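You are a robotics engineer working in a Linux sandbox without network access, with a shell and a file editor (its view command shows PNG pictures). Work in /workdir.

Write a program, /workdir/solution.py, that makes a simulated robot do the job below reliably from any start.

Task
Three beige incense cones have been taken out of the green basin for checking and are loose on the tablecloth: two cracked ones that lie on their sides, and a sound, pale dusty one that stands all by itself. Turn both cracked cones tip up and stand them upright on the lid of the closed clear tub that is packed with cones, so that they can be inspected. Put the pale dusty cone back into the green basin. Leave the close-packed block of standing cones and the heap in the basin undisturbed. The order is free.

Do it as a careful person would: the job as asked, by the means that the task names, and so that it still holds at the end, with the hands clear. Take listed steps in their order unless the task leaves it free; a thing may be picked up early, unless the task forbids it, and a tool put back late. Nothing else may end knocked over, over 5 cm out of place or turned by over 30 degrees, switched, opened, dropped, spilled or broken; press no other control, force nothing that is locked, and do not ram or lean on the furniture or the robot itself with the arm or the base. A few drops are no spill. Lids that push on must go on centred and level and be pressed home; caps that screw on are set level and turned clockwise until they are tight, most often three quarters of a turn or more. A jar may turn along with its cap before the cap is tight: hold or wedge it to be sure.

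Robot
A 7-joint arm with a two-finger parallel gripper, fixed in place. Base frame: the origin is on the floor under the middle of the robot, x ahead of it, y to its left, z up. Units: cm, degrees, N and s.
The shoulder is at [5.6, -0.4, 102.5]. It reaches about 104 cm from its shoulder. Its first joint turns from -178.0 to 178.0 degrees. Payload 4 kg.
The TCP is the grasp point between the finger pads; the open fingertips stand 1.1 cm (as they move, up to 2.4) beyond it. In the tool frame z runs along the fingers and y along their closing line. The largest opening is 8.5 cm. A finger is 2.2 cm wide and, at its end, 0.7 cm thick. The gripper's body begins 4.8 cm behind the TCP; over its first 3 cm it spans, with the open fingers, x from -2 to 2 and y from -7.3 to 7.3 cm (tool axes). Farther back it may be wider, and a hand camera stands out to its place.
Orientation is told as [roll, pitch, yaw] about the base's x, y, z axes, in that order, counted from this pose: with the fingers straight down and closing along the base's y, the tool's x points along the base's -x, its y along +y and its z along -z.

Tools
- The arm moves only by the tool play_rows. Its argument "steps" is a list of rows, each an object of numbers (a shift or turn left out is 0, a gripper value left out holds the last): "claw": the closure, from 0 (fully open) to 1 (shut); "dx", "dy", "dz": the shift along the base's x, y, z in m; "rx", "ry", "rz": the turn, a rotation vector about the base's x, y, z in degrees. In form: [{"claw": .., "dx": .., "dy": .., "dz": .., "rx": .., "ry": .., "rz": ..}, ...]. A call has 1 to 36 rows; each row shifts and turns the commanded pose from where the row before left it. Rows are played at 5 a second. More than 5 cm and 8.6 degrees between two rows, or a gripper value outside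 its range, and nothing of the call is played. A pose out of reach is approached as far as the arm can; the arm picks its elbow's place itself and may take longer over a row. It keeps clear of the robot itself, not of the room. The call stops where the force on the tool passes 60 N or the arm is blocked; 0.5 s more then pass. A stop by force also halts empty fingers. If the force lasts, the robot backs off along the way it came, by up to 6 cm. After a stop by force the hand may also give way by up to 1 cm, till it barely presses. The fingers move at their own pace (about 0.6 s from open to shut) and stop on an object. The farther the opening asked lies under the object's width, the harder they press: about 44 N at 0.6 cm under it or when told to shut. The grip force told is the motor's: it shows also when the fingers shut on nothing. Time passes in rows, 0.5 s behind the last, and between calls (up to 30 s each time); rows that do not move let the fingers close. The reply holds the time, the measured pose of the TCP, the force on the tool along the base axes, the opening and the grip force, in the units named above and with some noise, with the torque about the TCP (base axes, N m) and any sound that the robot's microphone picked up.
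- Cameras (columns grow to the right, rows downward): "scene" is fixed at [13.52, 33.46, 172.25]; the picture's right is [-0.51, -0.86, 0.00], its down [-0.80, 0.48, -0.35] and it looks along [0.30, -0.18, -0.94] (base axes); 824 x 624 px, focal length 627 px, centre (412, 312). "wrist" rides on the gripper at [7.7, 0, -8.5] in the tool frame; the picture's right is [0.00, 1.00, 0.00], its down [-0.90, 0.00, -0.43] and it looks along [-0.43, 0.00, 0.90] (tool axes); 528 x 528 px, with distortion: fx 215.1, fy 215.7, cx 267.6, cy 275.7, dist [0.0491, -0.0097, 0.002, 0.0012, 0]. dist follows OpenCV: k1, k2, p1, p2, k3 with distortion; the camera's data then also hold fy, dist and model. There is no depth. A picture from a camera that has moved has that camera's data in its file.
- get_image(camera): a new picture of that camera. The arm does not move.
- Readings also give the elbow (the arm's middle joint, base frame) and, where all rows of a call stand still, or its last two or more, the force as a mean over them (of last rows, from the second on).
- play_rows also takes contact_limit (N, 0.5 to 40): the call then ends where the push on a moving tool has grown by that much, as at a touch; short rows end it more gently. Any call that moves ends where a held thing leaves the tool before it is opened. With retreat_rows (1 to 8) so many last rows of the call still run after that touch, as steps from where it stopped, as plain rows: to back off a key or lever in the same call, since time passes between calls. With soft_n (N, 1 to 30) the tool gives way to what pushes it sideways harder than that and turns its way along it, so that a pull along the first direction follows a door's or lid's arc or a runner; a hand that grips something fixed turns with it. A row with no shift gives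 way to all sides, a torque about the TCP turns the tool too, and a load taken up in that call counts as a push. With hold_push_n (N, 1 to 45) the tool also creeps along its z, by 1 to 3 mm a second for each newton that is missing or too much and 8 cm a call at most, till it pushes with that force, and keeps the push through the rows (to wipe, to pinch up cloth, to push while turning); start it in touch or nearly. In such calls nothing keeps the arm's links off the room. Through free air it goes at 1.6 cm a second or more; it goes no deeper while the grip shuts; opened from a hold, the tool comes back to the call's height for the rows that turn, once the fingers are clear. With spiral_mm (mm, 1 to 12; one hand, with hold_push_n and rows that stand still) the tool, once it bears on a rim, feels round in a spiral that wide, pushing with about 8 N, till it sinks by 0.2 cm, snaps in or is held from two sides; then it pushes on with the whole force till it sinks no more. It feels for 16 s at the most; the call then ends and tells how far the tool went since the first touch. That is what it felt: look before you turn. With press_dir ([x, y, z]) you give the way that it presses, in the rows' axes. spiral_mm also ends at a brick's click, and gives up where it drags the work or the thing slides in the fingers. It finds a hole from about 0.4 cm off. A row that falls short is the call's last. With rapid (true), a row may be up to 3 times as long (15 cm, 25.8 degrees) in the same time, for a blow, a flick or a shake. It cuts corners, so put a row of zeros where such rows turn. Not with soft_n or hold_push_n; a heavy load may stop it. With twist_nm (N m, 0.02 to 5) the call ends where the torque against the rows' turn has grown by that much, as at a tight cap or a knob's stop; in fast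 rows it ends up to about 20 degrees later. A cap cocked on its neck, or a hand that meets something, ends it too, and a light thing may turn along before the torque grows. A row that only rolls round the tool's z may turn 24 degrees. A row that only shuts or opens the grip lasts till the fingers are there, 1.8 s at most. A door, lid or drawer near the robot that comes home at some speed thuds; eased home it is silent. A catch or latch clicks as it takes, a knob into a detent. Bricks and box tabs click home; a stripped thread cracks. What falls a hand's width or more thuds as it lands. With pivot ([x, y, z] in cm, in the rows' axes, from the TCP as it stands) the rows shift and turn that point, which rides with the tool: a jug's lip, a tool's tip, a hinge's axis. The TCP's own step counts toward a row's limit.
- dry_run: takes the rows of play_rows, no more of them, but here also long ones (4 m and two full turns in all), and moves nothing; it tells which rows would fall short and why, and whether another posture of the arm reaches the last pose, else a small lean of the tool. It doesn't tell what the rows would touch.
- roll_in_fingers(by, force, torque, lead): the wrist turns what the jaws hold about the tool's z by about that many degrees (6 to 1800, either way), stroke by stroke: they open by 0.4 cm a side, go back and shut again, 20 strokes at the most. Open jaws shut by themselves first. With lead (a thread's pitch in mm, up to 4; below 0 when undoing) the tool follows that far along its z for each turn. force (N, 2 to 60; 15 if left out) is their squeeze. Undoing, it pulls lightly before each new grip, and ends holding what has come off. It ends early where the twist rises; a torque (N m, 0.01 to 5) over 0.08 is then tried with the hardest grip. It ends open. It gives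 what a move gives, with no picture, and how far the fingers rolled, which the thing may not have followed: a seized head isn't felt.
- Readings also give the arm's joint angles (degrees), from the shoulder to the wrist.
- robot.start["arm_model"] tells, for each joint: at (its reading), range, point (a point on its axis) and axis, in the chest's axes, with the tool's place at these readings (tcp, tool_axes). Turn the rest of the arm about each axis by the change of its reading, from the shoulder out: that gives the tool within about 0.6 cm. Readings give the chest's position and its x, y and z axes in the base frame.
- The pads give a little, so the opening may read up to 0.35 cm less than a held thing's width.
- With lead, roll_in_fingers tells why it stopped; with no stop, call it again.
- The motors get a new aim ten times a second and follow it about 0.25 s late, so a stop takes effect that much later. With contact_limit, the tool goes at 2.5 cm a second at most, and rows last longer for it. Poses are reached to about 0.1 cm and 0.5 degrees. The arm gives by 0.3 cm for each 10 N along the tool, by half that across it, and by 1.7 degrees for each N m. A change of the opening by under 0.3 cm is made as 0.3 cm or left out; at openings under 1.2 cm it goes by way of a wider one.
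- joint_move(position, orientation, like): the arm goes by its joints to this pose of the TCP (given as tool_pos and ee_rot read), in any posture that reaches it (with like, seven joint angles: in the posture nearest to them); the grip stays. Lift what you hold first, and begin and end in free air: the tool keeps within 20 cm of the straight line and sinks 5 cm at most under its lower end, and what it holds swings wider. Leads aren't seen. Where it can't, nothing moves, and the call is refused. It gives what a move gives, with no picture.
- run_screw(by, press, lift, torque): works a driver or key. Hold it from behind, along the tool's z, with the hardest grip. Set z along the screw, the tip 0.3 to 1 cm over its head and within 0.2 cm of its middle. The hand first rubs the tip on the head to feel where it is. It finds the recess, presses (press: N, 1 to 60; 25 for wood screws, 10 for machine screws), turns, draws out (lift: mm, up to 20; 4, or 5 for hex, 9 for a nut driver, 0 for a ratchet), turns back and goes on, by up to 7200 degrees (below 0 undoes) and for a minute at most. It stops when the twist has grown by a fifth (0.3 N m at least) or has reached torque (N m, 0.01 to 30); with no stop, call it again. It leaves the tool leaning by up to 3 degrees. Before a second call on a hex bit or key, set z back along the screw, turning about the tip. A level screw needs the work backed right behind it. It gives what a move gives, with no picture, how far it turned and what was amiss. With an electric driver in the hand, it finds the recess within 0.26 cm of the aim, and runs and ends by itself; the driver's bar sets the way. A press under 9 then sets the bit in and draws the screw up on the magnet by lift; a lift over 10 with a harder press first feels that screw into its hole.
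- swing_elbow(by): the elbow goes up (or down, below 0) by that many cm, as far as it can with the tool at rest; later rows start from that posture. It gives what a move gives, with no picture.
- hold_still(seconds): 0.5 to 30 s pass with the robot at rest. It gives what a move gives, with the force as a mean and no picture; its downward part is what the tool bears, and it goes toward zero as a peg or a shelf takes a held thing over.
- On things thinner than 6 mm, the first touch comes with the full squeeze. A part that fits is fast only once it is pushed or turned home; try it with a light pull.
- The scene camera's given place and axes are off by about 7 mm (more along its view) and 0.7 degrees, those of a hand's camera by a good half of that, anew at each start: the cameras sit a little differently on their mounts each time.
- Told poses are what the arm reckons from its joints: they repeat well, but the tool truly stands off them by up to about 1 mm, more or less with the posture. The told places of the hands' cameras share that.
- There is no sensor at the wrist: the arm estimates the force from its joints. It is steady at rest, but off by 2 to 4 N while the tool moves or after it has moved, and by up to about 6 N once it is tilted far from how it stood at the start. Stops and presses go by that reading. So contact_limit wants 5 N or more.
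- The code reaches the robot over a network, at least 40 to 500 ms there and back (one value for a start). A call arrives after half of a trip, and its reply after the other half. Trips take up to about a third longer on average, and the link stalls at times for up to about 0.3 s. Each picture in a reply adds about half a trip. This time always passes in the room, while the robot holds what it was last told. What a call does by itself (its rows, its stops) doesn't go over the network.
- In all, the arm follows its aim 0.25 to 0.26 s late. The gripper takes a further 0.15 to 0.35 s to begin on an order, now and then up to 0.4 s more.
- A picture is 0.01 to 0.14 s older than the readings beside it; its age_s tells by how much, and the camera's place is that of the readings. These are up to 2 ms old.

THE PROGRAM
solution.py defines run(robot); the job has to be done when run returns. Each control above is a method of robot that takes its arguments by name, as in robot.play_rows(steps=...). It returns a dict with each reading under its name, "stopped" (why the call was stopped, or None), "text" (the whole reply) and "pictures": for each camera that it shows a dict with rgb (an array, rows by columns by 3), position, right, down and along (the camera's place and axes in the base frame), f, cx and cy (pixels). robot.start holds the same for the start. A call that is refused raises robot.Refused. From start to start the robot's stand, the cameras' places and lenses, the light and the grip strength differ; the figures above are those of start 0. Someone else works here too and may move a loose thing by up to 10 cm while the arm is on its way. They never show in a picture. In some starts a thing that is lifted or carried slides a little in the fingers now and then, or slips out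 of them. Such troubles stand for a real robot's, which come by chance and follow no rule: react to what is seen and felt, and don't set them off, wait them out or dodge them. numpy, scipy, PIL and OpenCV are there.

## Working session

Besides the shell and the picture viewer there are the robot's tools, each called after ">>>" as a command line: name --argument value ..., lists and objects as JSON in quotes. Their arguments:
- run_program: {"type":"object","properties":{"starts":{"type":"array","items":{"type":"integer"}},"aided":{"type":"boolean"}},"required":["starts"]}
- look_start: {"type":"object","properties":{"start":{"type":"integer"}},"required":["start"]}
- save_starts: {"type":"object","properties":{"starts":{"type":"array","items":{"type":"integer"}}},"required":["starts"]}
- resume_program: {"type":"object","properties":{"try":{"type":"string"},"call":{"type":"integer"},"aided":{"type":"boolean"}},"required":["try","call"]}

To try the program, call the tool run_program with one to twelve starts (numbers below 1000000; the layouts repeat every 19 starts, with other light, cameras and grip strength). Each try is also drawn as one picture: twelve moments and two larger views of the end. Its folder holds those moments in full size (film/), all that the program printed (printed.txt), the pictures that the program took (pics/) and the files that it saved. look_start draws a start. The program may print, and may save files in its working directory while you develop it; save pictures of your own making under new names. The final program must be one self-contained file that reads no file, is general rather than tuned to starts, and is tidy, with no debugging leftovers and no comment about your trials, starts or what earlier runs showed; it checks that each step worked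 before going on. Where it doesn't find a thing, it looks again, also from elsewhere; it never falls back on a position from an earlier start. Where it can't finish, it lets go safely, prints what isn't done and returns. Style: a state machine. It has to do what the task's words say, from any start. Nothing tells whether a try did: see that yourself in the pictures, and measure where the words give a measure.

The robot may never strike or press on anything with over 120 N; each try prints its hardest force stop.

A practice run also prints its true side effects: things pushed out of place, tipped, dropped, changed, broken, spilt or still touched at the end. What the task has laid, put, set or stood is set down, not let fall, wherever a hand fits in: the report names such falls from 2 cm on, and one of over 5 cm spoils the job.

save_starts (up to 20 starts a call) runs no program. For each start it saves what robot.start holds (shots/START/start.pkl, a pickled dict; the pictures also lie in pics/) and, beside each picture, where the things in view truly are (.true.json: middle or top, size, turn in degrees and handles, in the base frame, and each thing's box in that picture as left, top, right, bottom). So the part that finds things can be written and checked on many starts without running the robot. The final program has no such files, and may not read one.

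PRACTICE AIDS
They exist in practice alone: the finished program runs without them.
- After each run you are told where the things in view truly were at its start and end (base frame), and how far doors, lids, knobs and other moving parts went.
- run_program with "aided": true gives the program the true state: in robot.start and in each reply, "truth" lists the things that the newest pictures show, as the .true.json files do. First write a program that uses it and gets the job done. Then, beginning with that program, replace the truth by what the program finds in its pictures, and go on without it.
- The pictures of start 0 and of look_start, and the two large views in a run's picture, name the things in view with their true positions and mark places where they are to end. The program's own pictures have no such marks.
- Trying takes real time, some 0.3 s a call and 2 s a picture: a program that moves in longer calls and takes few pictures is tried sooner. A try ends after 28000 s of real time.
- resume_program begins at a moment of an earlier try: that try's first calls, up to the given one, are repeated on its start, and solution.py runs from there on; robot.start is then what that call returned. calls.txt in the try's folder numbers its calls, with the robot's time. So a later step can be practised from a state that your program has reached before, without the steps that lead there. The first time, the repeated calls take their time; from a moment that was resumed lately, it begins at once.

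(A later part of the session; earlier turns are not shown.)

```bash
cd /workdir && cat src/p3_cones.py src/p4_room.py
```

```text
# ---------------------------------------------------------------- cones

@dataclass
class Cone:
    base: np.ndarray                # middle of its foot
    axis: np.ndarray                # from the foot to the tip
    radius: float = CONE_RADIUS
    length: float = CONE_LENGTH
    floor: float = 0.0              # height of what it rests on
    misfit: float = 0.0             # share of its outline that the pictures contradict
    yellowness: float = 0.0
    dusty: bool = False

    @classmethod
    def resting(cls, middle, azimuth, floor, radius=CONE_RADIUS, length=CONE_LENGTH):
        """A cone that lies with its tip toward azimuth, or stands where that is None."""
        if azimuth is None:
            return cls(at_height(middle, floor), UP, radius, length, floor)
        dip = np.arctan2(radius - CONE_TIP_RADIUS, length - CONE_TIP_RADIUS)
        axis = heading(azimuth) * np.cos(dip) - UP * np.sin(dip)
        base = at_height(at_height(middle, 0.0) - axis * length / 2, floor + radius * np.cos(dip))
        return cls(base, axis, radius, length, floor)

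    @property
    def middle(self):
        return self.base + self.axis * self.length / 2

    @property
    def standing(self):
        return self.axis[2] > 0.7

    @property
    def azimuth(self):
        return None if self.standing else azimuth_of(self.axis)

    @property
    def credible(self):
        return self.misfit < 0.25 and self.yellowness > 0.022 and 0.65 < self.radius < 1.35 and 3.0 < self.length < 4.7

    def surface(self):
        across = unit(np.cross(self.axis, UP if abs(self.axis[2]) < 0.9 else np.array([1.0, 0.0, 0.0])))
        ring = circle(np.zeros(3), 1.0, 20)[:, :2] @ np.array([across, np.cross(self.axis, across)])
        shoulder = self.base + self.axis * (self.length - CONE_TIP_RADIUS)
        return np.vstack([self.base + ring * self.radius, shoulder + ring[::2] * CONE_TIP_RADIUS,
                          self.base + self.axis * self.length + ring[::4] * 0.4 * CONE_TIP_RADIUS])

    def balls(self):
        """Rows of x, y, z and radius that fill the cone."""
        share = np.linspace(0.12, 0.92, 5)
        return np.column_stack([self.base + np.outer(share, self.axis * self.length),
                                self.radius + share * (CONE_TIP_RADIUS - self.radius)])

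    def into(self, pose):
        """The cone in the tool frame of a pose."""
        return replace(self, base=(self.base - pose.place) @ pose.axes, axis=self.axis @ pose.axes)

    def out_of(self, pose):
        return replace(self, base=pose.place + pose.axes @ self.base, axis=pose.axes @ self.axis)


class Patch:
    """The pixels of a view around a place, and how much each says for a cone there."""

    def __init__(self, view, middle, hidden):
        self.view, self.scale = view, view.scale_at(middle)
        rim = view.project(np.vstack([circle(middle + UP * rise, 3.0, 12) for rise in (-1.3, 2.2)]))
        low = np.clip(rim.min(axis=0), 0, view.shape[::-1]).astype(int)
        high = np.clip(rim.max(axis=0), 0, view.shape[::-1]).astype(int)
        self.stride = 1 + int(np.sqrt(np.prod(high - low)) / 110)
        window = np.s_[low[1]:high[1]:self.stride, low[0]:high[0]:self.stride]
        rows, columns = np.mgrid[window]
        shown = ~hidden[window]
        self.pixels = np.column_stack([columns[shown], rows[shown]]).astype(np.float32)
        self.beige, self.yellowness = view.beige[window][shown], view.yellowness[window][shown]
        # White says little: it may be the cloth's pattern or the lid, but also a glaring tip.
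        self.weight = 1.0 - 0.55 * ramp(view.lightness[window][shown], 150.0, 210.0) * (1.0 - self.beige)

    def hull(self, cone):
        return cv2.convexHull(self.view.project(cone.surface()).astype(np.float32)).reshape(-1, 2)

    def outside(self, cone):
        """How many pixels each pixel lies outside the cone's outline, which blur widens a little."""
        hull = self.hull(cone)
        edges = np.roll(hull, -1, axis=0) - hull
        normals = edges[:, ::-1] * [1.0, -1.0] / (np.linalg.norm(edges, axis=1, keepdims=True) + 1e-9)
        return np.max(self.pixels @ normals.T - np.sum(hull * normals, axis=1), axis=1) - 0.5

    def errors(self, cone):
        return self.weight * (ramp(self.outside(cone), 1.1 * self.stride, -1.1 * self.stride) - self.beige)

    def share_seen(self, cone):
        return np.sum(self.outside(cone) < 0) * self.stride ** 2 / (cv2.contourArea(self.hull(cone)) + 1.0)

    def misfit(self, cone):
        outside = self.outside(cone)
        return np.sum(self.errors(cone)[outside < 0.4 * self.scale] ** 2) / (np.sum(outside < 0) + 1.0)


def fit_cone(patches, build, spread):
    """Fit build(values) to the patches; the values are expected near zero, within spread."""
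    def residuals(state):
        cone = build((state - 10.0) * spread)
        return np.concatenate([patch.errors(cone) for patch in patches] + [state - 10.0])

    state = least_squares(residuals, np.full(len(spread), 10.0), diff_step=1e-3, x_scale=0.1,
                          ftol=1e-3, xtol=1e-5, max_nfev=30).x
    cone = build((state - 10.0) * spread)
    seeing = [patch for patch in patches if patch.share_seen(cone) > 0.5]
    if not seeing:
        return replace(cone, misfit=1.0)
    colours = np.concatenate([patch.yellowness[patch.outside(cone) < -1.0] for patch in seeing] + [[0.0]])
    return replace(cone, misfit=float(np.mean([patch.misfit(cone) for patch in seeing])),
                   yellowness=float(np.median(colours)))


def fit_resting(patches, guess, sure_of_size=False):
    def build(values):
        azimuth = None if guess.standing else guess.azimuth + values[2]
        cone = Cone.resting(guess.middle[:2] + values[:2], azimuth, guess.floor,
                            guess.radius + values[3], guess.length + values[4])
        return replace(cone, dusty=guess.dusty)

    return fit_cone(patches, build, np.array([2.0, 2.0, 60.0] + ([0.02, 0.03] if sure_of_size else [0.05, 0.12])))


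def fit_held(view, held, pose):
    """The cone between the fingers in the tool frame, starting from where it was held before."""
    pinch = held.base + held.axis * 0.8

    def build(values):
        axis = turned([0.0, values[3], 0.0]) @ unit(held.axis + [0.0, np.radians(values[4]), 0.0])
        return replace(held, base=pinch + values[:3] - axis * 0.8, axis=axis).out_of(pose)

    patch = Patch(view, held.out_of(pose).middle, view.fingers)
    return fit_cone([patch], build, np.array([0.25, 0.2, 0.25, 10.0, 10.0])).into(pose)


def beige_spots(view, hidden, z):
    """Middle, on the level z, and direction of each beige spot that is about a cone's size."""
    count, labels, stats, centres = cv2.connectedComponentsWithStats(opened((view.beige > 0.5) & ~hidden, 1))
    spots = []
    for index in range(1, count):
        x, y = centres[index]
        corner = view.on_level([[x, y], [x + 1, y], [x, y + 1]], z)
        area = stats[index, cv2.CC_STAT_AREA] * np.linalg.norm(np.cross(*(corner[1:] - corner[0])))
        if 0.8 < area < 16.0 and stats[index, cv2.CC_STAT_AREA] > 20:
            plan = view.on_level(np.argwhere(labels == index)[:, ::-1], z)[:, :2]
            spread, directions = np.linalg.eigh(np.cov(plan.T))
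            if spread[1] < 2.6 ** 2:
                spots.append((corner[0], azimuth_of(directions[:, 1])))
    return spots


def find_cones(views, hidden, floor, possible):
    """The cones on a floor that at least two hand views agree on; possible(point) says where one may be."""
    hidden, cones, refused = [mask.copy() for mask in hidden], [], []
    for index, view in enumerate(views):
        for middle, azimuth in beige_spots(view, hidden[index], floor + 1.0):
            if (not possible(middle) or any(apart(middle, place) < 1.0 for place in refused)
                    or any(apart(middle, cone.middle) < 1.3 for cone in cones)):
                continue
            guesses = [Cone.resting(middle, way, floor) for way in (None, azimuth, azimuth + 180.0)]
            patches = [Patch(other, middle, mask) for other, mask in zip(views, hidden)]
            patches = [patch for patch in patches if patch.share_seen(guesses[1]) > 0.4]
            fits = [fit_resting(patches, guess) for guess in guesses] if len(patches) > 1 else []
            cone = min(fits, key=lambda fit: fit.misfit, default=None)
            if cone is None or not cone.credible or not possible(cone.middle):
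                refused.append(middle)
                continue
            cones.append(cone)
            for other, mask in zip(views, hidden):
                mask |= grown(other.covered_by(cone.surface()), 1) > 0
    return cones


def heap_heights(views, grid, table):
    """Height of the heap over a grid: the level at which the views agree best."""
    levels, costs = table + np.arange(0.4, 8.0, 0.15), []
    for z in levels:
        plans = np.array([view.sample(view.colours[1], grid.points(z))[0] for view in views])
        plans /= np.array([cv2.GaussianBlur(plan, (0, 0), 2.0 / grid.step) for plan in plans]) + 10.0
        costs.append(cv2.GaussianBlur(np.minimum(plans.std(axis=0), 0.15), (0, 0), 0.3 / grid.step))
    return cv2.medianBlur(levels[np.argmin(costs, axis=0)].astype(np.float32), 5)


def hollow_in_heap(views, near, table):
    """A place on the heap from where a cone can't tumble far, with the height that its foot may go to."""
    grid = Grid(near, 7.0, 0.125)
    heights = heap_heights(views, grid, table)
    foot = np.maximum(cv2.dilate(heights, disc(1.0 / grid.step)), cv2.dilate(heights, disc(2.2 / grid.step)) - 1.0)
    tumble = foot - cv2.GaussianBlur(heights, (0, 0), 1.8 / grid.step)
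    distance = apart(grid.points(table), near)
    row, column = np.unravel_index(np.argmin(tumble + 0.05 * distance + 9.0 * (distance > 3.0)), heights.shape)
    return grid.place([column, row], float(foot[row, column]))



# ---------------------------------------------------------------- the table as a whole

class Room:
    """What is known to be on the table, and the room that it leaves for the hand."""

    def __init__(self, basin, lid):
        self.table, self.basin, self.lid, self.cones = basin[2], basin, lid, []
        self.grid = Grid(self.middle, 45.0, 0.25)
        self.from_edge = self.from_block = None     # rasters of distances in plan
        self.inward = None                          # the direction away from the table's edge
        self.block_bodies = []

    @property
    def along(self):
        """The direction from the basin to the tub."""
        return unit(at_height(self.lid.middle - self.basin, 0.0))

    @property
    def middle(self):
        """The middle of the cloth between the basin and the tub."""
        return at_height(self.lid.middle + self.basin + self.along * BASIN_RADIUS, 2 * self.table) / 2

    def draw_map(self, views):
        """Find the table's edge, and the block of standing cones on the cloth's red field. False if that fails."""
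        grid, cells = self.grid, 1.0 / self.grid.step
        points = grid.points(self.table)

        def in_any(masks, height):
            return np.any([np.logical_and(*view.sample(mask.astype(np.uint8), points + UP * height))
                           for view, mask in zip(views, masks)], axis=0)

        bare = opened(in_any([view.red for view in views], 0.0), 1.2 * cells)
        field = (points - self.middle)[(bare > 0) & (apart(points, self.middle) < 24.0)]
        if len(field) < 100 * cells ** 2:
            return False
        ways = [heading(azimuth_of(field.mean(axis=0)) + turn) for turn in np.arange(-50.0, 50.0, 1.0)]
        self.inward = max(ways, key=lambda way: np.percentile(field @ way, 0.5))
        self.from_edge = (points - self.middle) @ self.inward - np.percentile(field @ self.inward, 0.5) + CLOTH_BORDER

        covered = (bare == 0) & (self.from_edge > CLOTH_BORDER + 2.0) & (apart(points, self.basin) > BASIN_RADIUS)
        beige = in_any([(view.beige > 0.5) & (view.yellowness > 0.035) for view in views], BLOCK_HEIGHT / 2)
        core = opened(covered & (closed(beige, 1.5 * cells) > 0), 2.2 * cells)
        block = grown(core, 1.5 * cells) & covered
        self.from_block = grid.outside(block)
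        for outline in cv2.findContours(block, cv2.RETR_EXTERNAL, cv2.CHAIN_APPROX_SIMPLE)[0]:
            corners = grid.place(cv2.convexHull(outline).reshape(-1, 2), self.table)
            self.block_bodies.append(np.vstack([corners, corners + UP * BLOCK_HEIGHT]))
        return True

    def follow_furniture(self, views):
        """Find the basin and the tub anew in hand views: either may have been moved."""
        z = self.table + LID_HEIGHT
        rough = lid_candidates(views, Grid(self.lid.middle, 20.0, 0.3), z, np.arange(0.0, 90.0, 6.0))[0]
        self.lid = refine_lid(views, rough, z)
        self.basin = at_height(self.basin, self.table)
        if (basin := fit_basin(views, self.basin)) is not None:
            self.basin = basin

    def on_lid(self, point):
        return self.lid.outside(point) < 0.3

    def on_cloth(self, point):
        return (self.grid.read(self.from_edge, point) > -1.5 and self.grid.read(self.from_block, point) > 1.0
                and apart(point, self.basin) > BASIN_FOOT_RADIUS and self.lid.outside(point) > 0.0
                and apart(point, self.middle) < 32.0)

    def hidden_in(self, view, cones=()):
        """Mask of the pixels where the view can't show a further cone on the cloth."""
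        bodies = [basin_body(self.basin), self.lid.tub_body(0.3)] + self.block_bodies
        masks = [view.covered_by(body) for body in bodies + [cone.surface() for cone in cones]]
        return view.fingers | (grown(np.any(masks, axis=0), 1) > 0)

    def cones_in(self, views):
        on_lid = find_cones(views, [view.fingers for view in views], self.lid.middle[2], self.on_lid)
        return on_lid + find_cones(views, [self.hidden_in(view, on_lid) for view in views], self.table, self.on_cloth)

    def clearances(self, balls):
        """How far each ball keeps from the nearest thing."""
        points = balls[..., :3]
        height, radial = points[..., 2] - self.table, apart(points, self.basin)

        def from_prism(outside, top):
            return np.where((outside > 0) & (height > top), np.hypot(outside, height - top),
                            np.maximum(outside, height - top))

        wall = np.interp(height, [0.0, BASIN_HEIGHT - 1.0], [BASIN_FOOT_RADIUS, BASIN_RADIUS]) - 0.8
        distances = [height, from_prism(np.abs(radial - wall) - 1.1, BASIN_HEIGHT),
                     from_prism(radial - BASIN_FOOT_RADIUS, HEAP_HEIGHT),
                     from_prism(self.lid.outside(points) - 0.2, LID_HEIGHT),
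                     from_prism(self.grid.read(self.from_block, points) - 0.6, BLOCK_HEIGHT)]
        distances += [np.linalg.norm(points - ball[:3], axis=-1) - ball[3]
                      for cone in self.cones for ball in cone.balls()]
        return np.min(distances, axis=0) - balls[..., 3]

    def clearance(self, poses, balls):
        return float(self.clearances(np.vstack([pose.carry(balls) for pose in poses])).min())

    def route(self, start, goal, balls, step, turn, margin):
        """Poses from above start to above goal, each just high enough to clear everything."""
        poses, lifts = start.way_to(goal, step, turn), np.arange(0.0, 16.0, 0.4)
        raised = np.array([pose.carry(balls) for pose in poses])[:, None] + lifts[:, None, None] * [0, 0, 1, 0]
        tight = self.clearances(raised).min(axis=2) < margin
        needed = np.max(tight * (lifts + 0.4), axis=1)
        rows_off = np.maximum(np.abs(np.arange(len(poses)) - np.arange(len(poses))[:, None]) - 1, 0)
        return [pose.raised(lift) for pose, lift in zip(poses, np.max(needed - 1.3 * step * rows_off, axis=1))]

    def open_spot(self, start, goal):
        """A spot between two places that is well away from the table's edge and from everything on it."""
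        points = self.grid.points(self.table)
        room = [np.full(points.shape[:2], 11.0), self.from_edge, self.from_block + 1.0,
                apart(points, self.basin) - BASIN_RADIUS + 3.0, self.lid.outside(points) + 3.0]
        room += [apart(points, cone.middle) + 4.0 for cone in self.cones]
        merit = np.min(room, axis=0) - 0.2 * apart(points, start) - 0.25 * apart(points, goal)
        return points[np.unravel_index(np.argmax(merit), merit.shape)]
```

```bash
cd /workdir && cat src/p5_hand.py src/p6_job.py
```

```text
# ---------------------------------------------------------------- the hand

class Dropped(Exception):
    """The cone has left the fingers."""


class Hindered(Exception):
    """The arm met something, or didn't get where it was sent."""


def pad_end(gap):
    return PAD_END - 1.3 * (gap / FULL_GAP) ** 2.6


def hand_balls(gap, held=None):
    """Rows of x, y, z and radius that fill the hand and what it holds, in the tool frame."""
    inner, end = gap / 2, pad_end(gap)
    finger = [(x, inner + 0.38, end - back, 0.42) for x in (-0.7, 0.0, 0.7) for back in (0.42, 1.2, 2.0, 2.8)]
    finger += [(x, inner + 1.3, end - 4.4, 1.2) for x in (-0.6, 0.6)]
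    finger += [(0.0, 0.6 * inner + 2.4, end - 6.6, 2.0), (0.0, 0.2 * inner + 4.4, -7.0, 2.1), (7.6, 3.0, -10.3, 2.2)]
    middle = [(0.0, 0.0, -6.9, 2.2), (7.6, 0.0, -10.3, 2.2)] + [(0.0, 0.0, z, 4.5) for z in (-11.5, -16.0, -21.0)]
    balls = np.vstack([finger, np.array(finger) * [1, -1, 1, 1], middle])
    return balls if held is None else np.vstack([balls, held.balls()])


class Hand:
    """The arm with its gripper and the two cameras."""

    def __init__(self, robot):
        self.robot = robot
        self.mounts = {"wrist": np.zeros(6), "scene": np.zeros(6)}
        self.shoulder = np.array(robot.start["chest position"]) + robot.start["arm_model"]["point"][0]
        self.held = None                # the cone between the fingers, in the tool frame
        self.note(robot.start, azimuth_of(np.array(robot.start["tool_pos"]) - self.shoulder) + 90.0)

    def note(self, reply, azimuth):
        """Take in the readings of a reply; azimuth is roughly where the camera's side has been turned."""
        self.axes = Rotation.from_euler("xyz", reply["ee_rot"], degrees=True).as_matrix() @ TOOL_AT_ZERO
        self.pose = Pose(np.array(reply["tool_pos"], float), azimuth + wrap(azimuth_of(self.axes[:, 1]) + 90 - azimuth),
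                         float(np.degrees(np.arctan2(-self.axes[2, 0], -self.axes[2, 2]))))
        self.gap, self.joints = reply["finger_gap"], reply["joint angles"]

    def bearing(self, point):
        """Azimuth of a point from the shoulder; the wrist turns about half a turn either way from it."""
        return azimuth_of(point - self.shoulder)

    def view(self, camera="wrist", reply=None):
        reply = reply or self.robot.get_image(camera=camera)
        view = View(reply["pictures"][camera], self.mounts[camera], camera == "wrist")
        if view.on_hand:
            inner, end = self.gap / 2 + 0.1, pad_end(self.gap)
            finger = np.array([(x, y, z) for x in (-PAD_HALF_WIDTH, PAD_HALF_WIDTH)
                               for y, z in ((inner, end), (inner + 0.8, end), (inner, -5.0), (inner + 6.0, -5.0))])
            for part in (finger, finger * [1, -1, 1], np.array(list(product((-2, 2), (-7.3, 7.3), (-4.0, -6.0))))):
                view.fingers |= view.covered_by(self.pose.place + part @ self.axes.T)
        return view

    def steps_through(self, poses, step, turn):
        return [pose for start, goal in zip([self.pose] + poses, poses) for pose in start.way_to(goal, step, turn)[1:]]

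    def rows_through(self, poses):
        rows, place, axes = [], self.pose.place, self.axes
        for pose in poses:
            turn = Rotation.from_matrix(pose.axes @ axes.T).as_rotvec(degrees=True)
            values = np.concatenate([(pose.place - place) / 100.0, turn])
            rows.append(dict(zip(("dx", "dy", "dz", "rx", "ry", "rz"), values.tolist())))
            place, axes = pose.place, pose.axes
        return rows

    def reaches(self, poses):
        rows = self.rows_through(self.steps_through(poses, 30.0, 45.0))
        try:
            return "every row is in reach" in self.robot.dry_run(steps=rows)["text"]
        except self.robot.Refused:
            return False

    def follow(self, poses, touch=None):
        """Go through the poses, a row each. With touch, stop at a push of so many N, and tell whether it came."""
        guard = {} if touch is None else {"contact_limit": touch}
        poses = self.steps_through(poses, 4.5, 7.8)
        for first in range(0, len(poses), 36):
            part = poses[first:first + 36]
            reply = self.robot.play_rows(steps=self.rows_through(part), **guard)
            self.note(reply, part[0].azimuth if reply["stopped"] else part[-1].azimuth)
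            stopped = reply["stopped"] or ""
            if self.held is not None and ("left the tool" in stopped or self.gap < 0.4):
                raise Dropped()
            if touch is not None and "force on the tool changed" in stopped:
                return True
            if np.linalg.norm(self.pose.place - part[-1].place) > 0.8 or abs(self.pose.tilt - part[-1].tilt) > 4.0:
                raise Hindered(stopped or "the arm fell short")
        return False

    def move(self, goal, step=2.0, touch=None):
        return self.follow(self.pose.way_to(goal, step, 5.0)[1:], touch)

    def lower_onto(self, pose, slack):
        """Creep down to about a pose until something bears the hand. An early touch has to come twice."""
        for _ in range(4):
            before = self.pose.place[2]
            if not self.move(pose.raised(-slack), step=0.15, touch=5.0):
                return False
            if self.pose.place[2] < pose.place[2] + 0.3 or before - self.pose.place[2] < 0.2:
                return True
        return False

    def set_gap(self, gap):
        reply = self.robot.play_rows(steps=[{"claw": float(np.clip(1.0 - gap / FULL_GAP, 0.0, 1.0))}])
        self.note(reply, self.pose.azimuth)

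    def let_go(self, by):
        self.held = None
        self.set_gap(self.gap + by)

    def take_posture(self, pose):
        """Go to a pose in free air with the elbow up and the wrist unwound."""
        bearing = self.bearing(pose.place)
        orientation = Rotation.from_matrix(pose.axes @ TOOL_AT_ZERO).as_euler("xyz", degrees=True)
        reply = self.robot.joint_move(position=pose.place.tolist(), orientation=orientation.tolist(),
                                      like=[bearing, 30.0, 0.0, 85.0, 0.0, 65.0, float(pose.azimuth - bearing)])
        self.note(reply, pose.azimuth)


@dataclass
class Grip:
    azimuth: float
    tilt: float
    gap: float
    serves: bool = True             # False where it will only do to fetch the cone out into the open

    def pose(self, cone):
        axes = tool_axes(self.azimuth, self.tilt)
        if cone.standing:
            return Pose(cone.base + UP * 1.7 - axes[:, 2] * (PAD_END - 0.3), self.azimuth, self.tilt)
        # The pads' edge pinches the flanks a little way up from the foot, whose rim would be squeezed out.
        along = axes[:, 0] @ cone.axis
        aim = cone.base + cone.axis * 0.7 + np.sign(along) * PAD_HALF_WIDTH * axes[:, 0]
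        if abs(along) < 0.5:
            aim = cone.middle
        z = cone.floor + 0.1 - PAD_END * axes[2, 2] + PAD_HALF_WIDTH * abs(axes[2, 0])
        return Pose(aim + axes[:, 2] * (z - aim[2]) / axes[2, 2], self.azimuth, self.tilt)


def grips_for(cone, bearing):
    """Ways to take a cone, the best first."""
    if cone.standing:
        return [Grip(bearing + turn, tilt, gap) for tilt, gap in ((0, 3.6), (0, 2.8), (15, 3.2), (28, 3.2))
                for turn in (-60, -30, -90, 0, 30, 60, 90, 120, -120, 150, -150)]
    # As turn from the tip, tilt, gap, and whether the cone can be stood up from there.
    ways = [(turn, tilt, gap, True) for turn in (0, 15, -15) for tilt in (5, -2) for gap in (3.8, 3.0)]
    ways += [(side + turn, lean * (1 if side else -1), 3.2, False)
             for lean in (0, 15, 30) for side in (180, 0) for turn in (0, 20, -20)]
    ways += [(side + turn, tilt, 5.4, False) for tilt in (0, 15, 30) for side in (90, -90) for turn in (0, 15, -15)]
    grips = []
    for turn, tilt, gap, upright in ways:
        wound = wrap(cone.azimuth + turn - bearing)
        for winding in [wound] + [wound - 360.0 * np.sign(wound)] * (abs(wound) > 140.0):
            grips.append(Grip(bearing + winding, tilt, gap, upright or (cone.dusty and gap < 4.0)))
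    return grips


# ---------------------------------------------------------------- the job

class State(Enum):
    FIND = auto()                   # the basin and the tub, from afar
    SURVEY = auto()                 # the table from near by
    LOOK = auto()                   # where the cones are now
    SEARCH = auto()                 # for a cone that is missing
    CHOOSE = auto()                 # the next cone and the grip for it
    SCAN_HEAP = auto()
    APPROACH = auto()
    GRASP = auto()
    PUT_BACK = auto()               # the dusty cone, into the basin
    TURN_UP = auto()                # a cracked cone, on the way to the lid
    STAND = auto()
    LAY_ASIDE = auto()              # to take the cone anew
    RECOVER = auto()
    FINISH = auto()


class Job:
    """The state machine. Each state is the method of its name, and gives the next state."""

    # Hand views, as the shift of the aim toward the tub, the turn from the arm's bearing, and the tilt.
    SURVEY_VIEWS = ((0.0, 120.0, 0.0), (7.0, 55.0, 14.0), (3.0, 30.0, -16.0), (-6.0, 5.0, 8.0), (0.0, -60.0, 0.0))
    LOOK_VIEWS = SURVEY_VIEWS[1:4]

    def __init__(self, robot):
        self.robot, self.hand = robot, Hand(robot)
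        self.scene_views = [self.hand.view("scene", robot.start)]
        self.swings = [35.0, 25.0, -110.0, -25.0]        # of the arm about its base, out of the scene camera's way
        self.room = None
        self.target = self.grip = None
        self.hollow = None              # where on the heap the dusty cone is to go
        self.in_basin = False           # whether it is there
        self.rounds = self.hindrances = 0
        self.searched = False

    def run(self):
        state = State.FIND
        while state is not None:
            try:
                state = getattr(self, state.name.lower())()
            except Dropped:
                print("The cone slipped out of the fingers; looking for it.")
                if self.hand.held.dusty and apart(self.hand.pose.place, self.room.basin) < BASIN_RADIUS + 2.0:
                    self.in_basin = True
                self.hand.held, state = None, State.LOOK
            except (Hindered, self.robot.Refused) as reason:
                print(f"Hindered in {state.name}: {reason}")
                self.hindrances += 1
                state = State.RECOVER if self.hindrances < 6 else State.FINISH

    # ---- what the states share

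    @property
    def mapped(self):
        return self.room is not None and self.room.from_block is not None

    @property
    def stood(self):
        return [cone for cone in self.room.cones if cone.standing and cone.floor > self.room.table and not cone.dusty]

    @property
    def missing(self):
        return 3 - self.in_basin - len(self.room.cones)

    def travel(self, goal):
        """Go to a pose over whatever is in the way: slowly and low with a cone, with a wide berth without."""
        hand = self.hand
        step, turn, margin = (3.0, 7.5, 2.5) if hand.held is None else (1.0, 5.0, 0.9)
        route = hand.pose.way_to(goal, step, turn)
        if self.mapped:
            route = self.room.route(hand.pose, goal, hand_balls(hand.gap, hand.held), step, turn, margin)
        if route[0].place[2] > hand.pose.place[2] + 0.05:
            hand.move(route[0], step)
        hand.follow(route[1:])
        if route[-1].place[2] > goal.place[2] + 0.05:
            hand.move(goal, min(step, 2.0))

    def view_of(self, aim, turn, tilt, distance=27.0):
        pose = Pose(aim, self.hand.bearing(aim) + turn, tilt).backed(distance)
        self.travel(replace(pose, place=pose.place - pose.axes @ HAND_CAMERA))
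        return self.hand.view()

    def go_home(self, turn):
        """Hold the open hand high over the work, in the posture from which the wrist turns farthest."""
        hand, place = self.hand, self.room.middle + UP * 24.0
        home = Pose(place, hand.bearing(place) + turn, 0.0)
        if self.mapped:
            self.travel(replace(home, azimuth=hand.pose.azimuth) if abs(hand.joints[2]) > 35.0 else home)
        if hand.gap < FULL_GAP - 0.5:
            hand.set_gap(FULL_GAP)
        if not self.mapped or abs(hand.joints[2]) > 35.0:
            hand.take_posture(home)

    def take_stock(self, cones):
        """Note the cones that were found, and tell the dusty one from the cracked ones."""
        cracked = [cone.middle for cone in self.room.cones if not cone.dusty]
        cones = sorted(cones, key=lambda cone: cone.misfit)[:3]

        def pallor(cone):
            known = any(np.linalg.norm(cone.middle - place) < 1.0 for place in cracked)
            others = [other.yellowness for other in cones if other is not cone] or [0.05]
            return 1.0 - cone.yellowness / np.mean(others) + 0.25 * cone.standing - 0.6 * known

        loose = [cone for cone in cones if cone.floor == self.room.table]
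        palest = max(loose, key=pallor, default=None)
        for cone in cones:
            cone.dusty = cone is palest and (pallor(cone) > 0.15 if len(cones) < 3 else True)
            cone.dusty &= len(cones) == 3 or not self.in_basin
        self.in_basin &= len(cones) < 3
        self.room.cones = cones

    def aim_holds(self):
        """Look at the target from where the hand is and refine its place; False if it isn't there any more."""
        view, before = self.hand.view(), self.target
        patch = Patch(view, before.middle, view.fingers)
        cone = fit_resting([patch], before, sure_of_size=True) if patch.share_seen(before) > 0.5 else None
        if cone is None or not cone.credible or apart(cone.middle, before.middle) > 0.8:
            return False
        swing = 0.0 if cone.standing else wrap(cone.azimuth - before.azimuth)
        self.target, self.grip = cone, replace(self.grip, azimuth=self.grip.azimuth + swing)
        return abs(swing) < 20.0

    def standing_pose(self, held, azimuth, spot):
        """The pose in which the held cone rests on a spot, as upright as the hand can hold it there."""
        tilt = -np.degrees(np.arctan2(held.axis[0], -held.axis[2]))
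        pose = Pose(np.zeros(3), azimuth, float(np.clip(tilt, -86.0, 30.0)))
        cone = held.out_of(pose)
        return replace(pose, place=spot - at_height(cone.base, cone.surface()[:, 2].min()))

    def berths(self, held):
        """Azimuths of the hand and spots on the lid that leave room for the cones there, the best first."""
        room = self.room
        for (aside, back), turn in product(((2.4, 1.6), (-2.4, 1.6), (-3.0, 2.4), (3.0, 2.4), (0.0, 3.0), (0.0, -1.5)),
                                           (52.0, 62.0, 42.0, 75.0, 25.0)):
            azimuth = self.hand.bearing(room.lid.middle) + turn
            across = heading(azimuth - 90.0)
            spot = room.lid.middle + across * np.sign(across @ room.along) * aside - heading(azimuth) * back
            pose = self.standing_pose(held, azimuth, spot)
            if (all(apart(spot, cone.middle) > 3.8 for cone in room.cones if cone.floor > room.table)
                    and room.clearance([pose.raised(0.8), pose.raised(1.5).backed(4.0)], hand_balls(3.6)) > 0.4):
                yield azimuth, spot

    # ---- the states

    def find(self):
        view = self.scene_views[-1]
        basin = find_basin(view)
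        lid = None if basin is None else find_packed_tub(view, basin, 65.0, basin[2] + LID_HEIGHT)
        if lid is not None:
            self.room = Room(basin, lid)
            return State.SURVEY
        if not self.swings:
            return State.FINISH
        hand, swing = self.hand, self.swings.pop(0)
        hand.follow([Pose(hand.shoulder + turned(UP * angle) @ (hand.pose.place - hand.shoulder),
                          hand.pose.azimuth + angle, 0.0) for angle in np.linspace(0.0, swing, int(abs(swing) / 5) + 1)])
        self.scene_views.append(hand.view("scene"))
        return State.FIND

    def survey(self):
        room, views = self.room, []
        self.rounds += 1
        self.go_home(self.SURVEY_VIEWS[0][1])
        for index, (shift, turn, tilt) in enumerate(self.SURVEY_VIEWS):
            views.append(self.view_of(room.middle + room.along * (shift - 2.0 * (self.rounds - 1)), turn, tilt, 28.0))
            if index in (0, len(self.SURVEY_VIEWS) - 1):
                self.scene_views.append(self.hand.view("scene"))
        table = calibrate(views, self.scene_views, room.middle, room.table)
        if table is not None:
            room.table = table
            room.follow_furniture(views)
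        if table is None or not room.draw_map(views + self.scene_views):
            return State.SURVEY if self.rounds < 3 else State.FINISH
        self.take_stock(room.cones_in(views))
        return State.LOOK if self.missing > 0 else State.CHOOSE

    def look(self):
        room = self.room
        self.rounds += 1
        self.go_home(self.LOOK_VIEWS[0][1])
        aim = room.middle + room.inward * 2.5
        views = [self.view_of(aim + room.along * shift, turn, tilt) for shift, turn, tilt in self.LOOK_VIEWS]
        basin = room.basin
        room.follow_furniture(views)
        if apart(basin, room.basin) > 1.2:
            self.hollow = None
        self.take_stock(room.cones_in(views))
        return State.SEARCH if self.missing > 0 else State.CHOOSE

    def search(self):
        room, scene = self.room, self.hand.view("scene")
        hints = [place for place, _ in beige_spots(scene, room.hidden_in(scene, room.cones), room.table + 1.0)
                 if room.on_cloth(place)]
        around = [room.middle + room.along * shift + room.inward * depth
                  for shift, depth in ((0.0, 0.0), (0.0, 11.0), (-11.0, 8.0), (13.0, 14.0), (22.0, 6.0))]
        for aim in hints[:3] + around:
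            ways = ((-50.0, 12.0), (30.0, 0.0), (110.0, 12.0))
            views = [self.view_of(at_height(aim, room.table), turn, tilt, 26.0) for turn, tilt in ways]
            found = room.cones_in(views)
            kept = [cone for cone in room.cones if all(apart(cone.middle, new.middle) > 1.5 for new in found)]
            self.take_stock([replace(cone) for cone in kept] + found)
            if self.missing <= 0:
                break
        return State.CHOOSE

    def choose(self):
        room, hand = self.room, self.hand
        waiting = [cone for cone in room.cones if not any(cone is other for other in self.stood)]
        if not waiting or self.rounds >= MAX_ROUNDS:
            return State.FINISH
        if self.hollow is None and any(cone.dusty for cone in waiting):
            return State.SCAN_HEAP
        everything, options = room.cones, []
        for cone in sorted(waiting, key=lambda cone: (not cone.dusty, -cone.floor, apart(cone.middle, room.lid.middle))):
            room.cones = [other for other in everything if other is not cone]
            for grip in grips_for(cone, hand.bearing(cone.middle)):
                way = [grip.pose(cone).raised(0.6).backed(by) for by in (0.0, 2.0, HOVER, 2 * HOVER)]
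                if room.clearance(way, hand_balls(grip.gap)) > 0.35:
                    options.append((cone, grip))
        room.cones = everything
        for cone, grip in sorted(options, key=lambda option: not option[1].serves)[:24]:
            if hand.reaches([grip.pose(cone).backed(2 * HOVER), grip.pose(cone)]):
                self.target, self.grip = cone, grip
                return State.APPROACH
        print("No cone that is left can be taken without touching something else.")
        return State.FINISH

    def scan_heap(self):
        room = self.room
        near = at_height(room.basin + room.along * 4.5, room.table + HEAP_HEIGHT)
        turn = np.clip(self.hand.pose.azimuth - self.hand.bearing(near), -60.0, 60.0)
        views = [self.view_of(aim, turn, 0.0, 21.0) for aim in circle(near, 4.0, 3)]
        self.hollow = hollow_in_heap(views, near, room.table)
        return State.CHOOSE

    def approach(self):
        hand, chosen = self.hand, self.target
        hand.set_gap(self.grip.gap)
        self.travel(self.grip.pose(chosen).backed(HOVER))
        if not self.aim_holds():
            print("The cone isn't where it was; looking again.")
            return State.LOOK
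        hand.move(self.grip.pose(self.target).backed(HOVER - 1.5))
        met = hand.move(self.grip.pose(self.target).raised(0.0 if chosen.standing else 0.8), step=0.5, touch=8.0)
        if met or not self.aim_holds():
            print("The way down to the cone isn't as it was; looking again.")
            hand.move(hand.pose.backed(HOVER))
            return State.LOOK
        self.room.cones = [cone for cone in self.room.cones if cone is not chosen]
        return State.GRASP

    def grasp(self):
        hand, pose = self.hand, self.grip.pose(self.target)
        if not self.target.standing:
            hand.move(replace(pose, place=at_height(pose.place, hand.pose.place[2] - 0.2)))
            if hand.lower_onto(pose, 0.8):
                if hand.pose.place[2] > pose.place[2] + 0.4:
                    hand.move(hand.pose.backed(HOVER))
                    return State.LOOK
                pose = replace(pose, place=at_height(pose.place, hand.pose.place[2] + 0.18))
        hand.move(pose)
        hand.set_gap(0.0)
        if hand.gap < 0.6:
            print("The fingers shut on nothing; looking again.")
            hand.set_gap(self.grip.gap)
            hand.move(hand.pose.backed(HOVER))
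            return State.LOOK
        held = self.target.into(hand.pose)
        if abs(held.axis[1]) < 0.6:
            held = replace(held, base=held.base * [1.0, 0.0, 1.0], axis=unit(held.axis * [1.0, 0.0, 1.0]))
        hand.held = held
        hand.move(hand.pose.backed(1.5 if abs(pose.tilt) < 10.0 else HOVER), step=0.5)
        if not self.grip.serves:
            return State.LAY_ASIDE
        return State.PUT_BACK if held.dusty else State.TURN_UP

    def put_back(self):
        hand, room = self.hand, self.room
        rim = room.basin + unit(at_height(hand.pose.place - room.basin, 0.0)) * BASIN_RADIUS
        self.travel(replace(hand.pose, place=at_height(room.open_spot(hand.pose.place, rim), hand.pose.place[2])))
        load = hand.pose.carry(hand_balls(hand.gap, hand.held))
        reach = at_height(hand.held.out_of(hand.pose).middle, np.min(load[:, 2] - load[:, 3])) - hand.pose.place
        pose = replace(hand.pose, place=self.hollow + UP * 0.2 - reach)
        self.travel(pose.raised(2.0))
        hand.move(pose, step=0.15, touch=5.0)
        hand.let_go(1.2)
        self.in_basin = True
        hand.move(hand.pose.backed(6.0), step=1.0)
        return State.LOOK

    def turn_up(self):
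        hand, room = self.hand, self.room
        for self.azimuth, self.spot in self.berths(hand.held):
            pose = self.standing_pose(hand.held, self.azimuth, self.spot)
            over_cloth = hand.pose.place
            if self.target.floor == room.table:
                over_cloth = at_height(room.open_spot(hand.pose.place, room.lid.middle), hand.pose.place[2])
            halfway = Pose(over_cloth, self.azimuth, hand.pose.tilt)
            if hand.reaches([halfway, pose.raised(3.0), pose, pose.backed(4.0).raised(1.0)]):
                self.travel(halfway)
                self.travel(pose.raised(1.6))
                return State.STAND
        return State.LAY_ASIDE

    def stand(self):
        hand = self.hand
        seen = fit_held(hand.view(), hand.held, hand.pose)
        if seen.misfit < 0.3:
            hand.held = seen
        pose = self.standing_pose(hand.held, self.azimuth, self.spot)
        if angle_between(hand.held.out_of(pose).axis, UP) > MAX_LEAN:
            print("The cone has turned in the fingers; taking it anew.")
            return State.LAY_ASIDE
        hand.move(pose.raised(1.0), step=0.5)
        if not hand.lower_onto(pose, 1.0):
            print("The cone didn't meet the lid; laying it aside.")
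            hand.move(hand.pose.raised(3.0), step=1.0)
            return State.LAY_ASIDE
        hand.let_go(1.5)
        self.room.cones.append(replace(Cone.resting(self.spot, None, self.spot[2]), yellowness=self.target.yellowness))
        hand.move(hand.pose.backed(4.5).raised(0.8), step=1.0)
        hand.move(hand.pose.raised(8.0))
        return State.LOOK

    def lay_aside(self):
        hand, room = self.hand, self.room
        pose = Pose(np.zeros(3), hand.pose.azimuth, self.grip.tilt)
        load = pose.carry(hand_balls(hand.gap, hand.held))
        spot = room.open_spot(room.middle, room.middle)
        pose = replace(pose, place=spot - at_height(hand.held.out_of(pose).middle, np.min(load[:, 2] - load[:, 3])))
        self.travel(pose.raised(1.5))
        hand.lower_onto(pose, 0.6)
        hand.move(hand.pose.raised(0.15))
        hand.let_go(1.4)
        hand.move(hand.pose.backed(HOVER), step=1.0)
        return State.LOOK

    def recover(self):
        self.hand.move(self.hand.pose.backed(2.0).raised(2.0), step=1.0)
        if self.hand.held is not None:
            return State.LAY_ASIDE
        return State.LOOK if self.mapped else State.FIND

    def finish(self):
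        hand = self.hand
        try:
            if hand.held is not None:
                hand.move(hand.pose.raised(-14.0), step=0.4, touch=5.0)
                hand.let_go(1.5)
            if self.mapped and hand.pose.place[2] < self.room.table + 16.0:
                hand.move(hand.pose.backed(HOVER).raised(8.0))
        except (Dropped, Hindered, self.robot.Refused):
            print("The hand couldn't be taken clear.")
        undone = []
        if not self.in_basin:
            undone.append("the dusty cone isn't in the basin")
        standing = len(self.stood) if self.mapped else 0
        if standing < 2:
            undone.append(f"only {standing} of the two cracked cones stand on the lid")
        print("Not done: " + "; ".join(undone) + "." if undone else
              "Done: both cracked cones stand on the lid, and the dusty one is in the basin.")
        return None


def run(robot):
    Job(robot).run()
```

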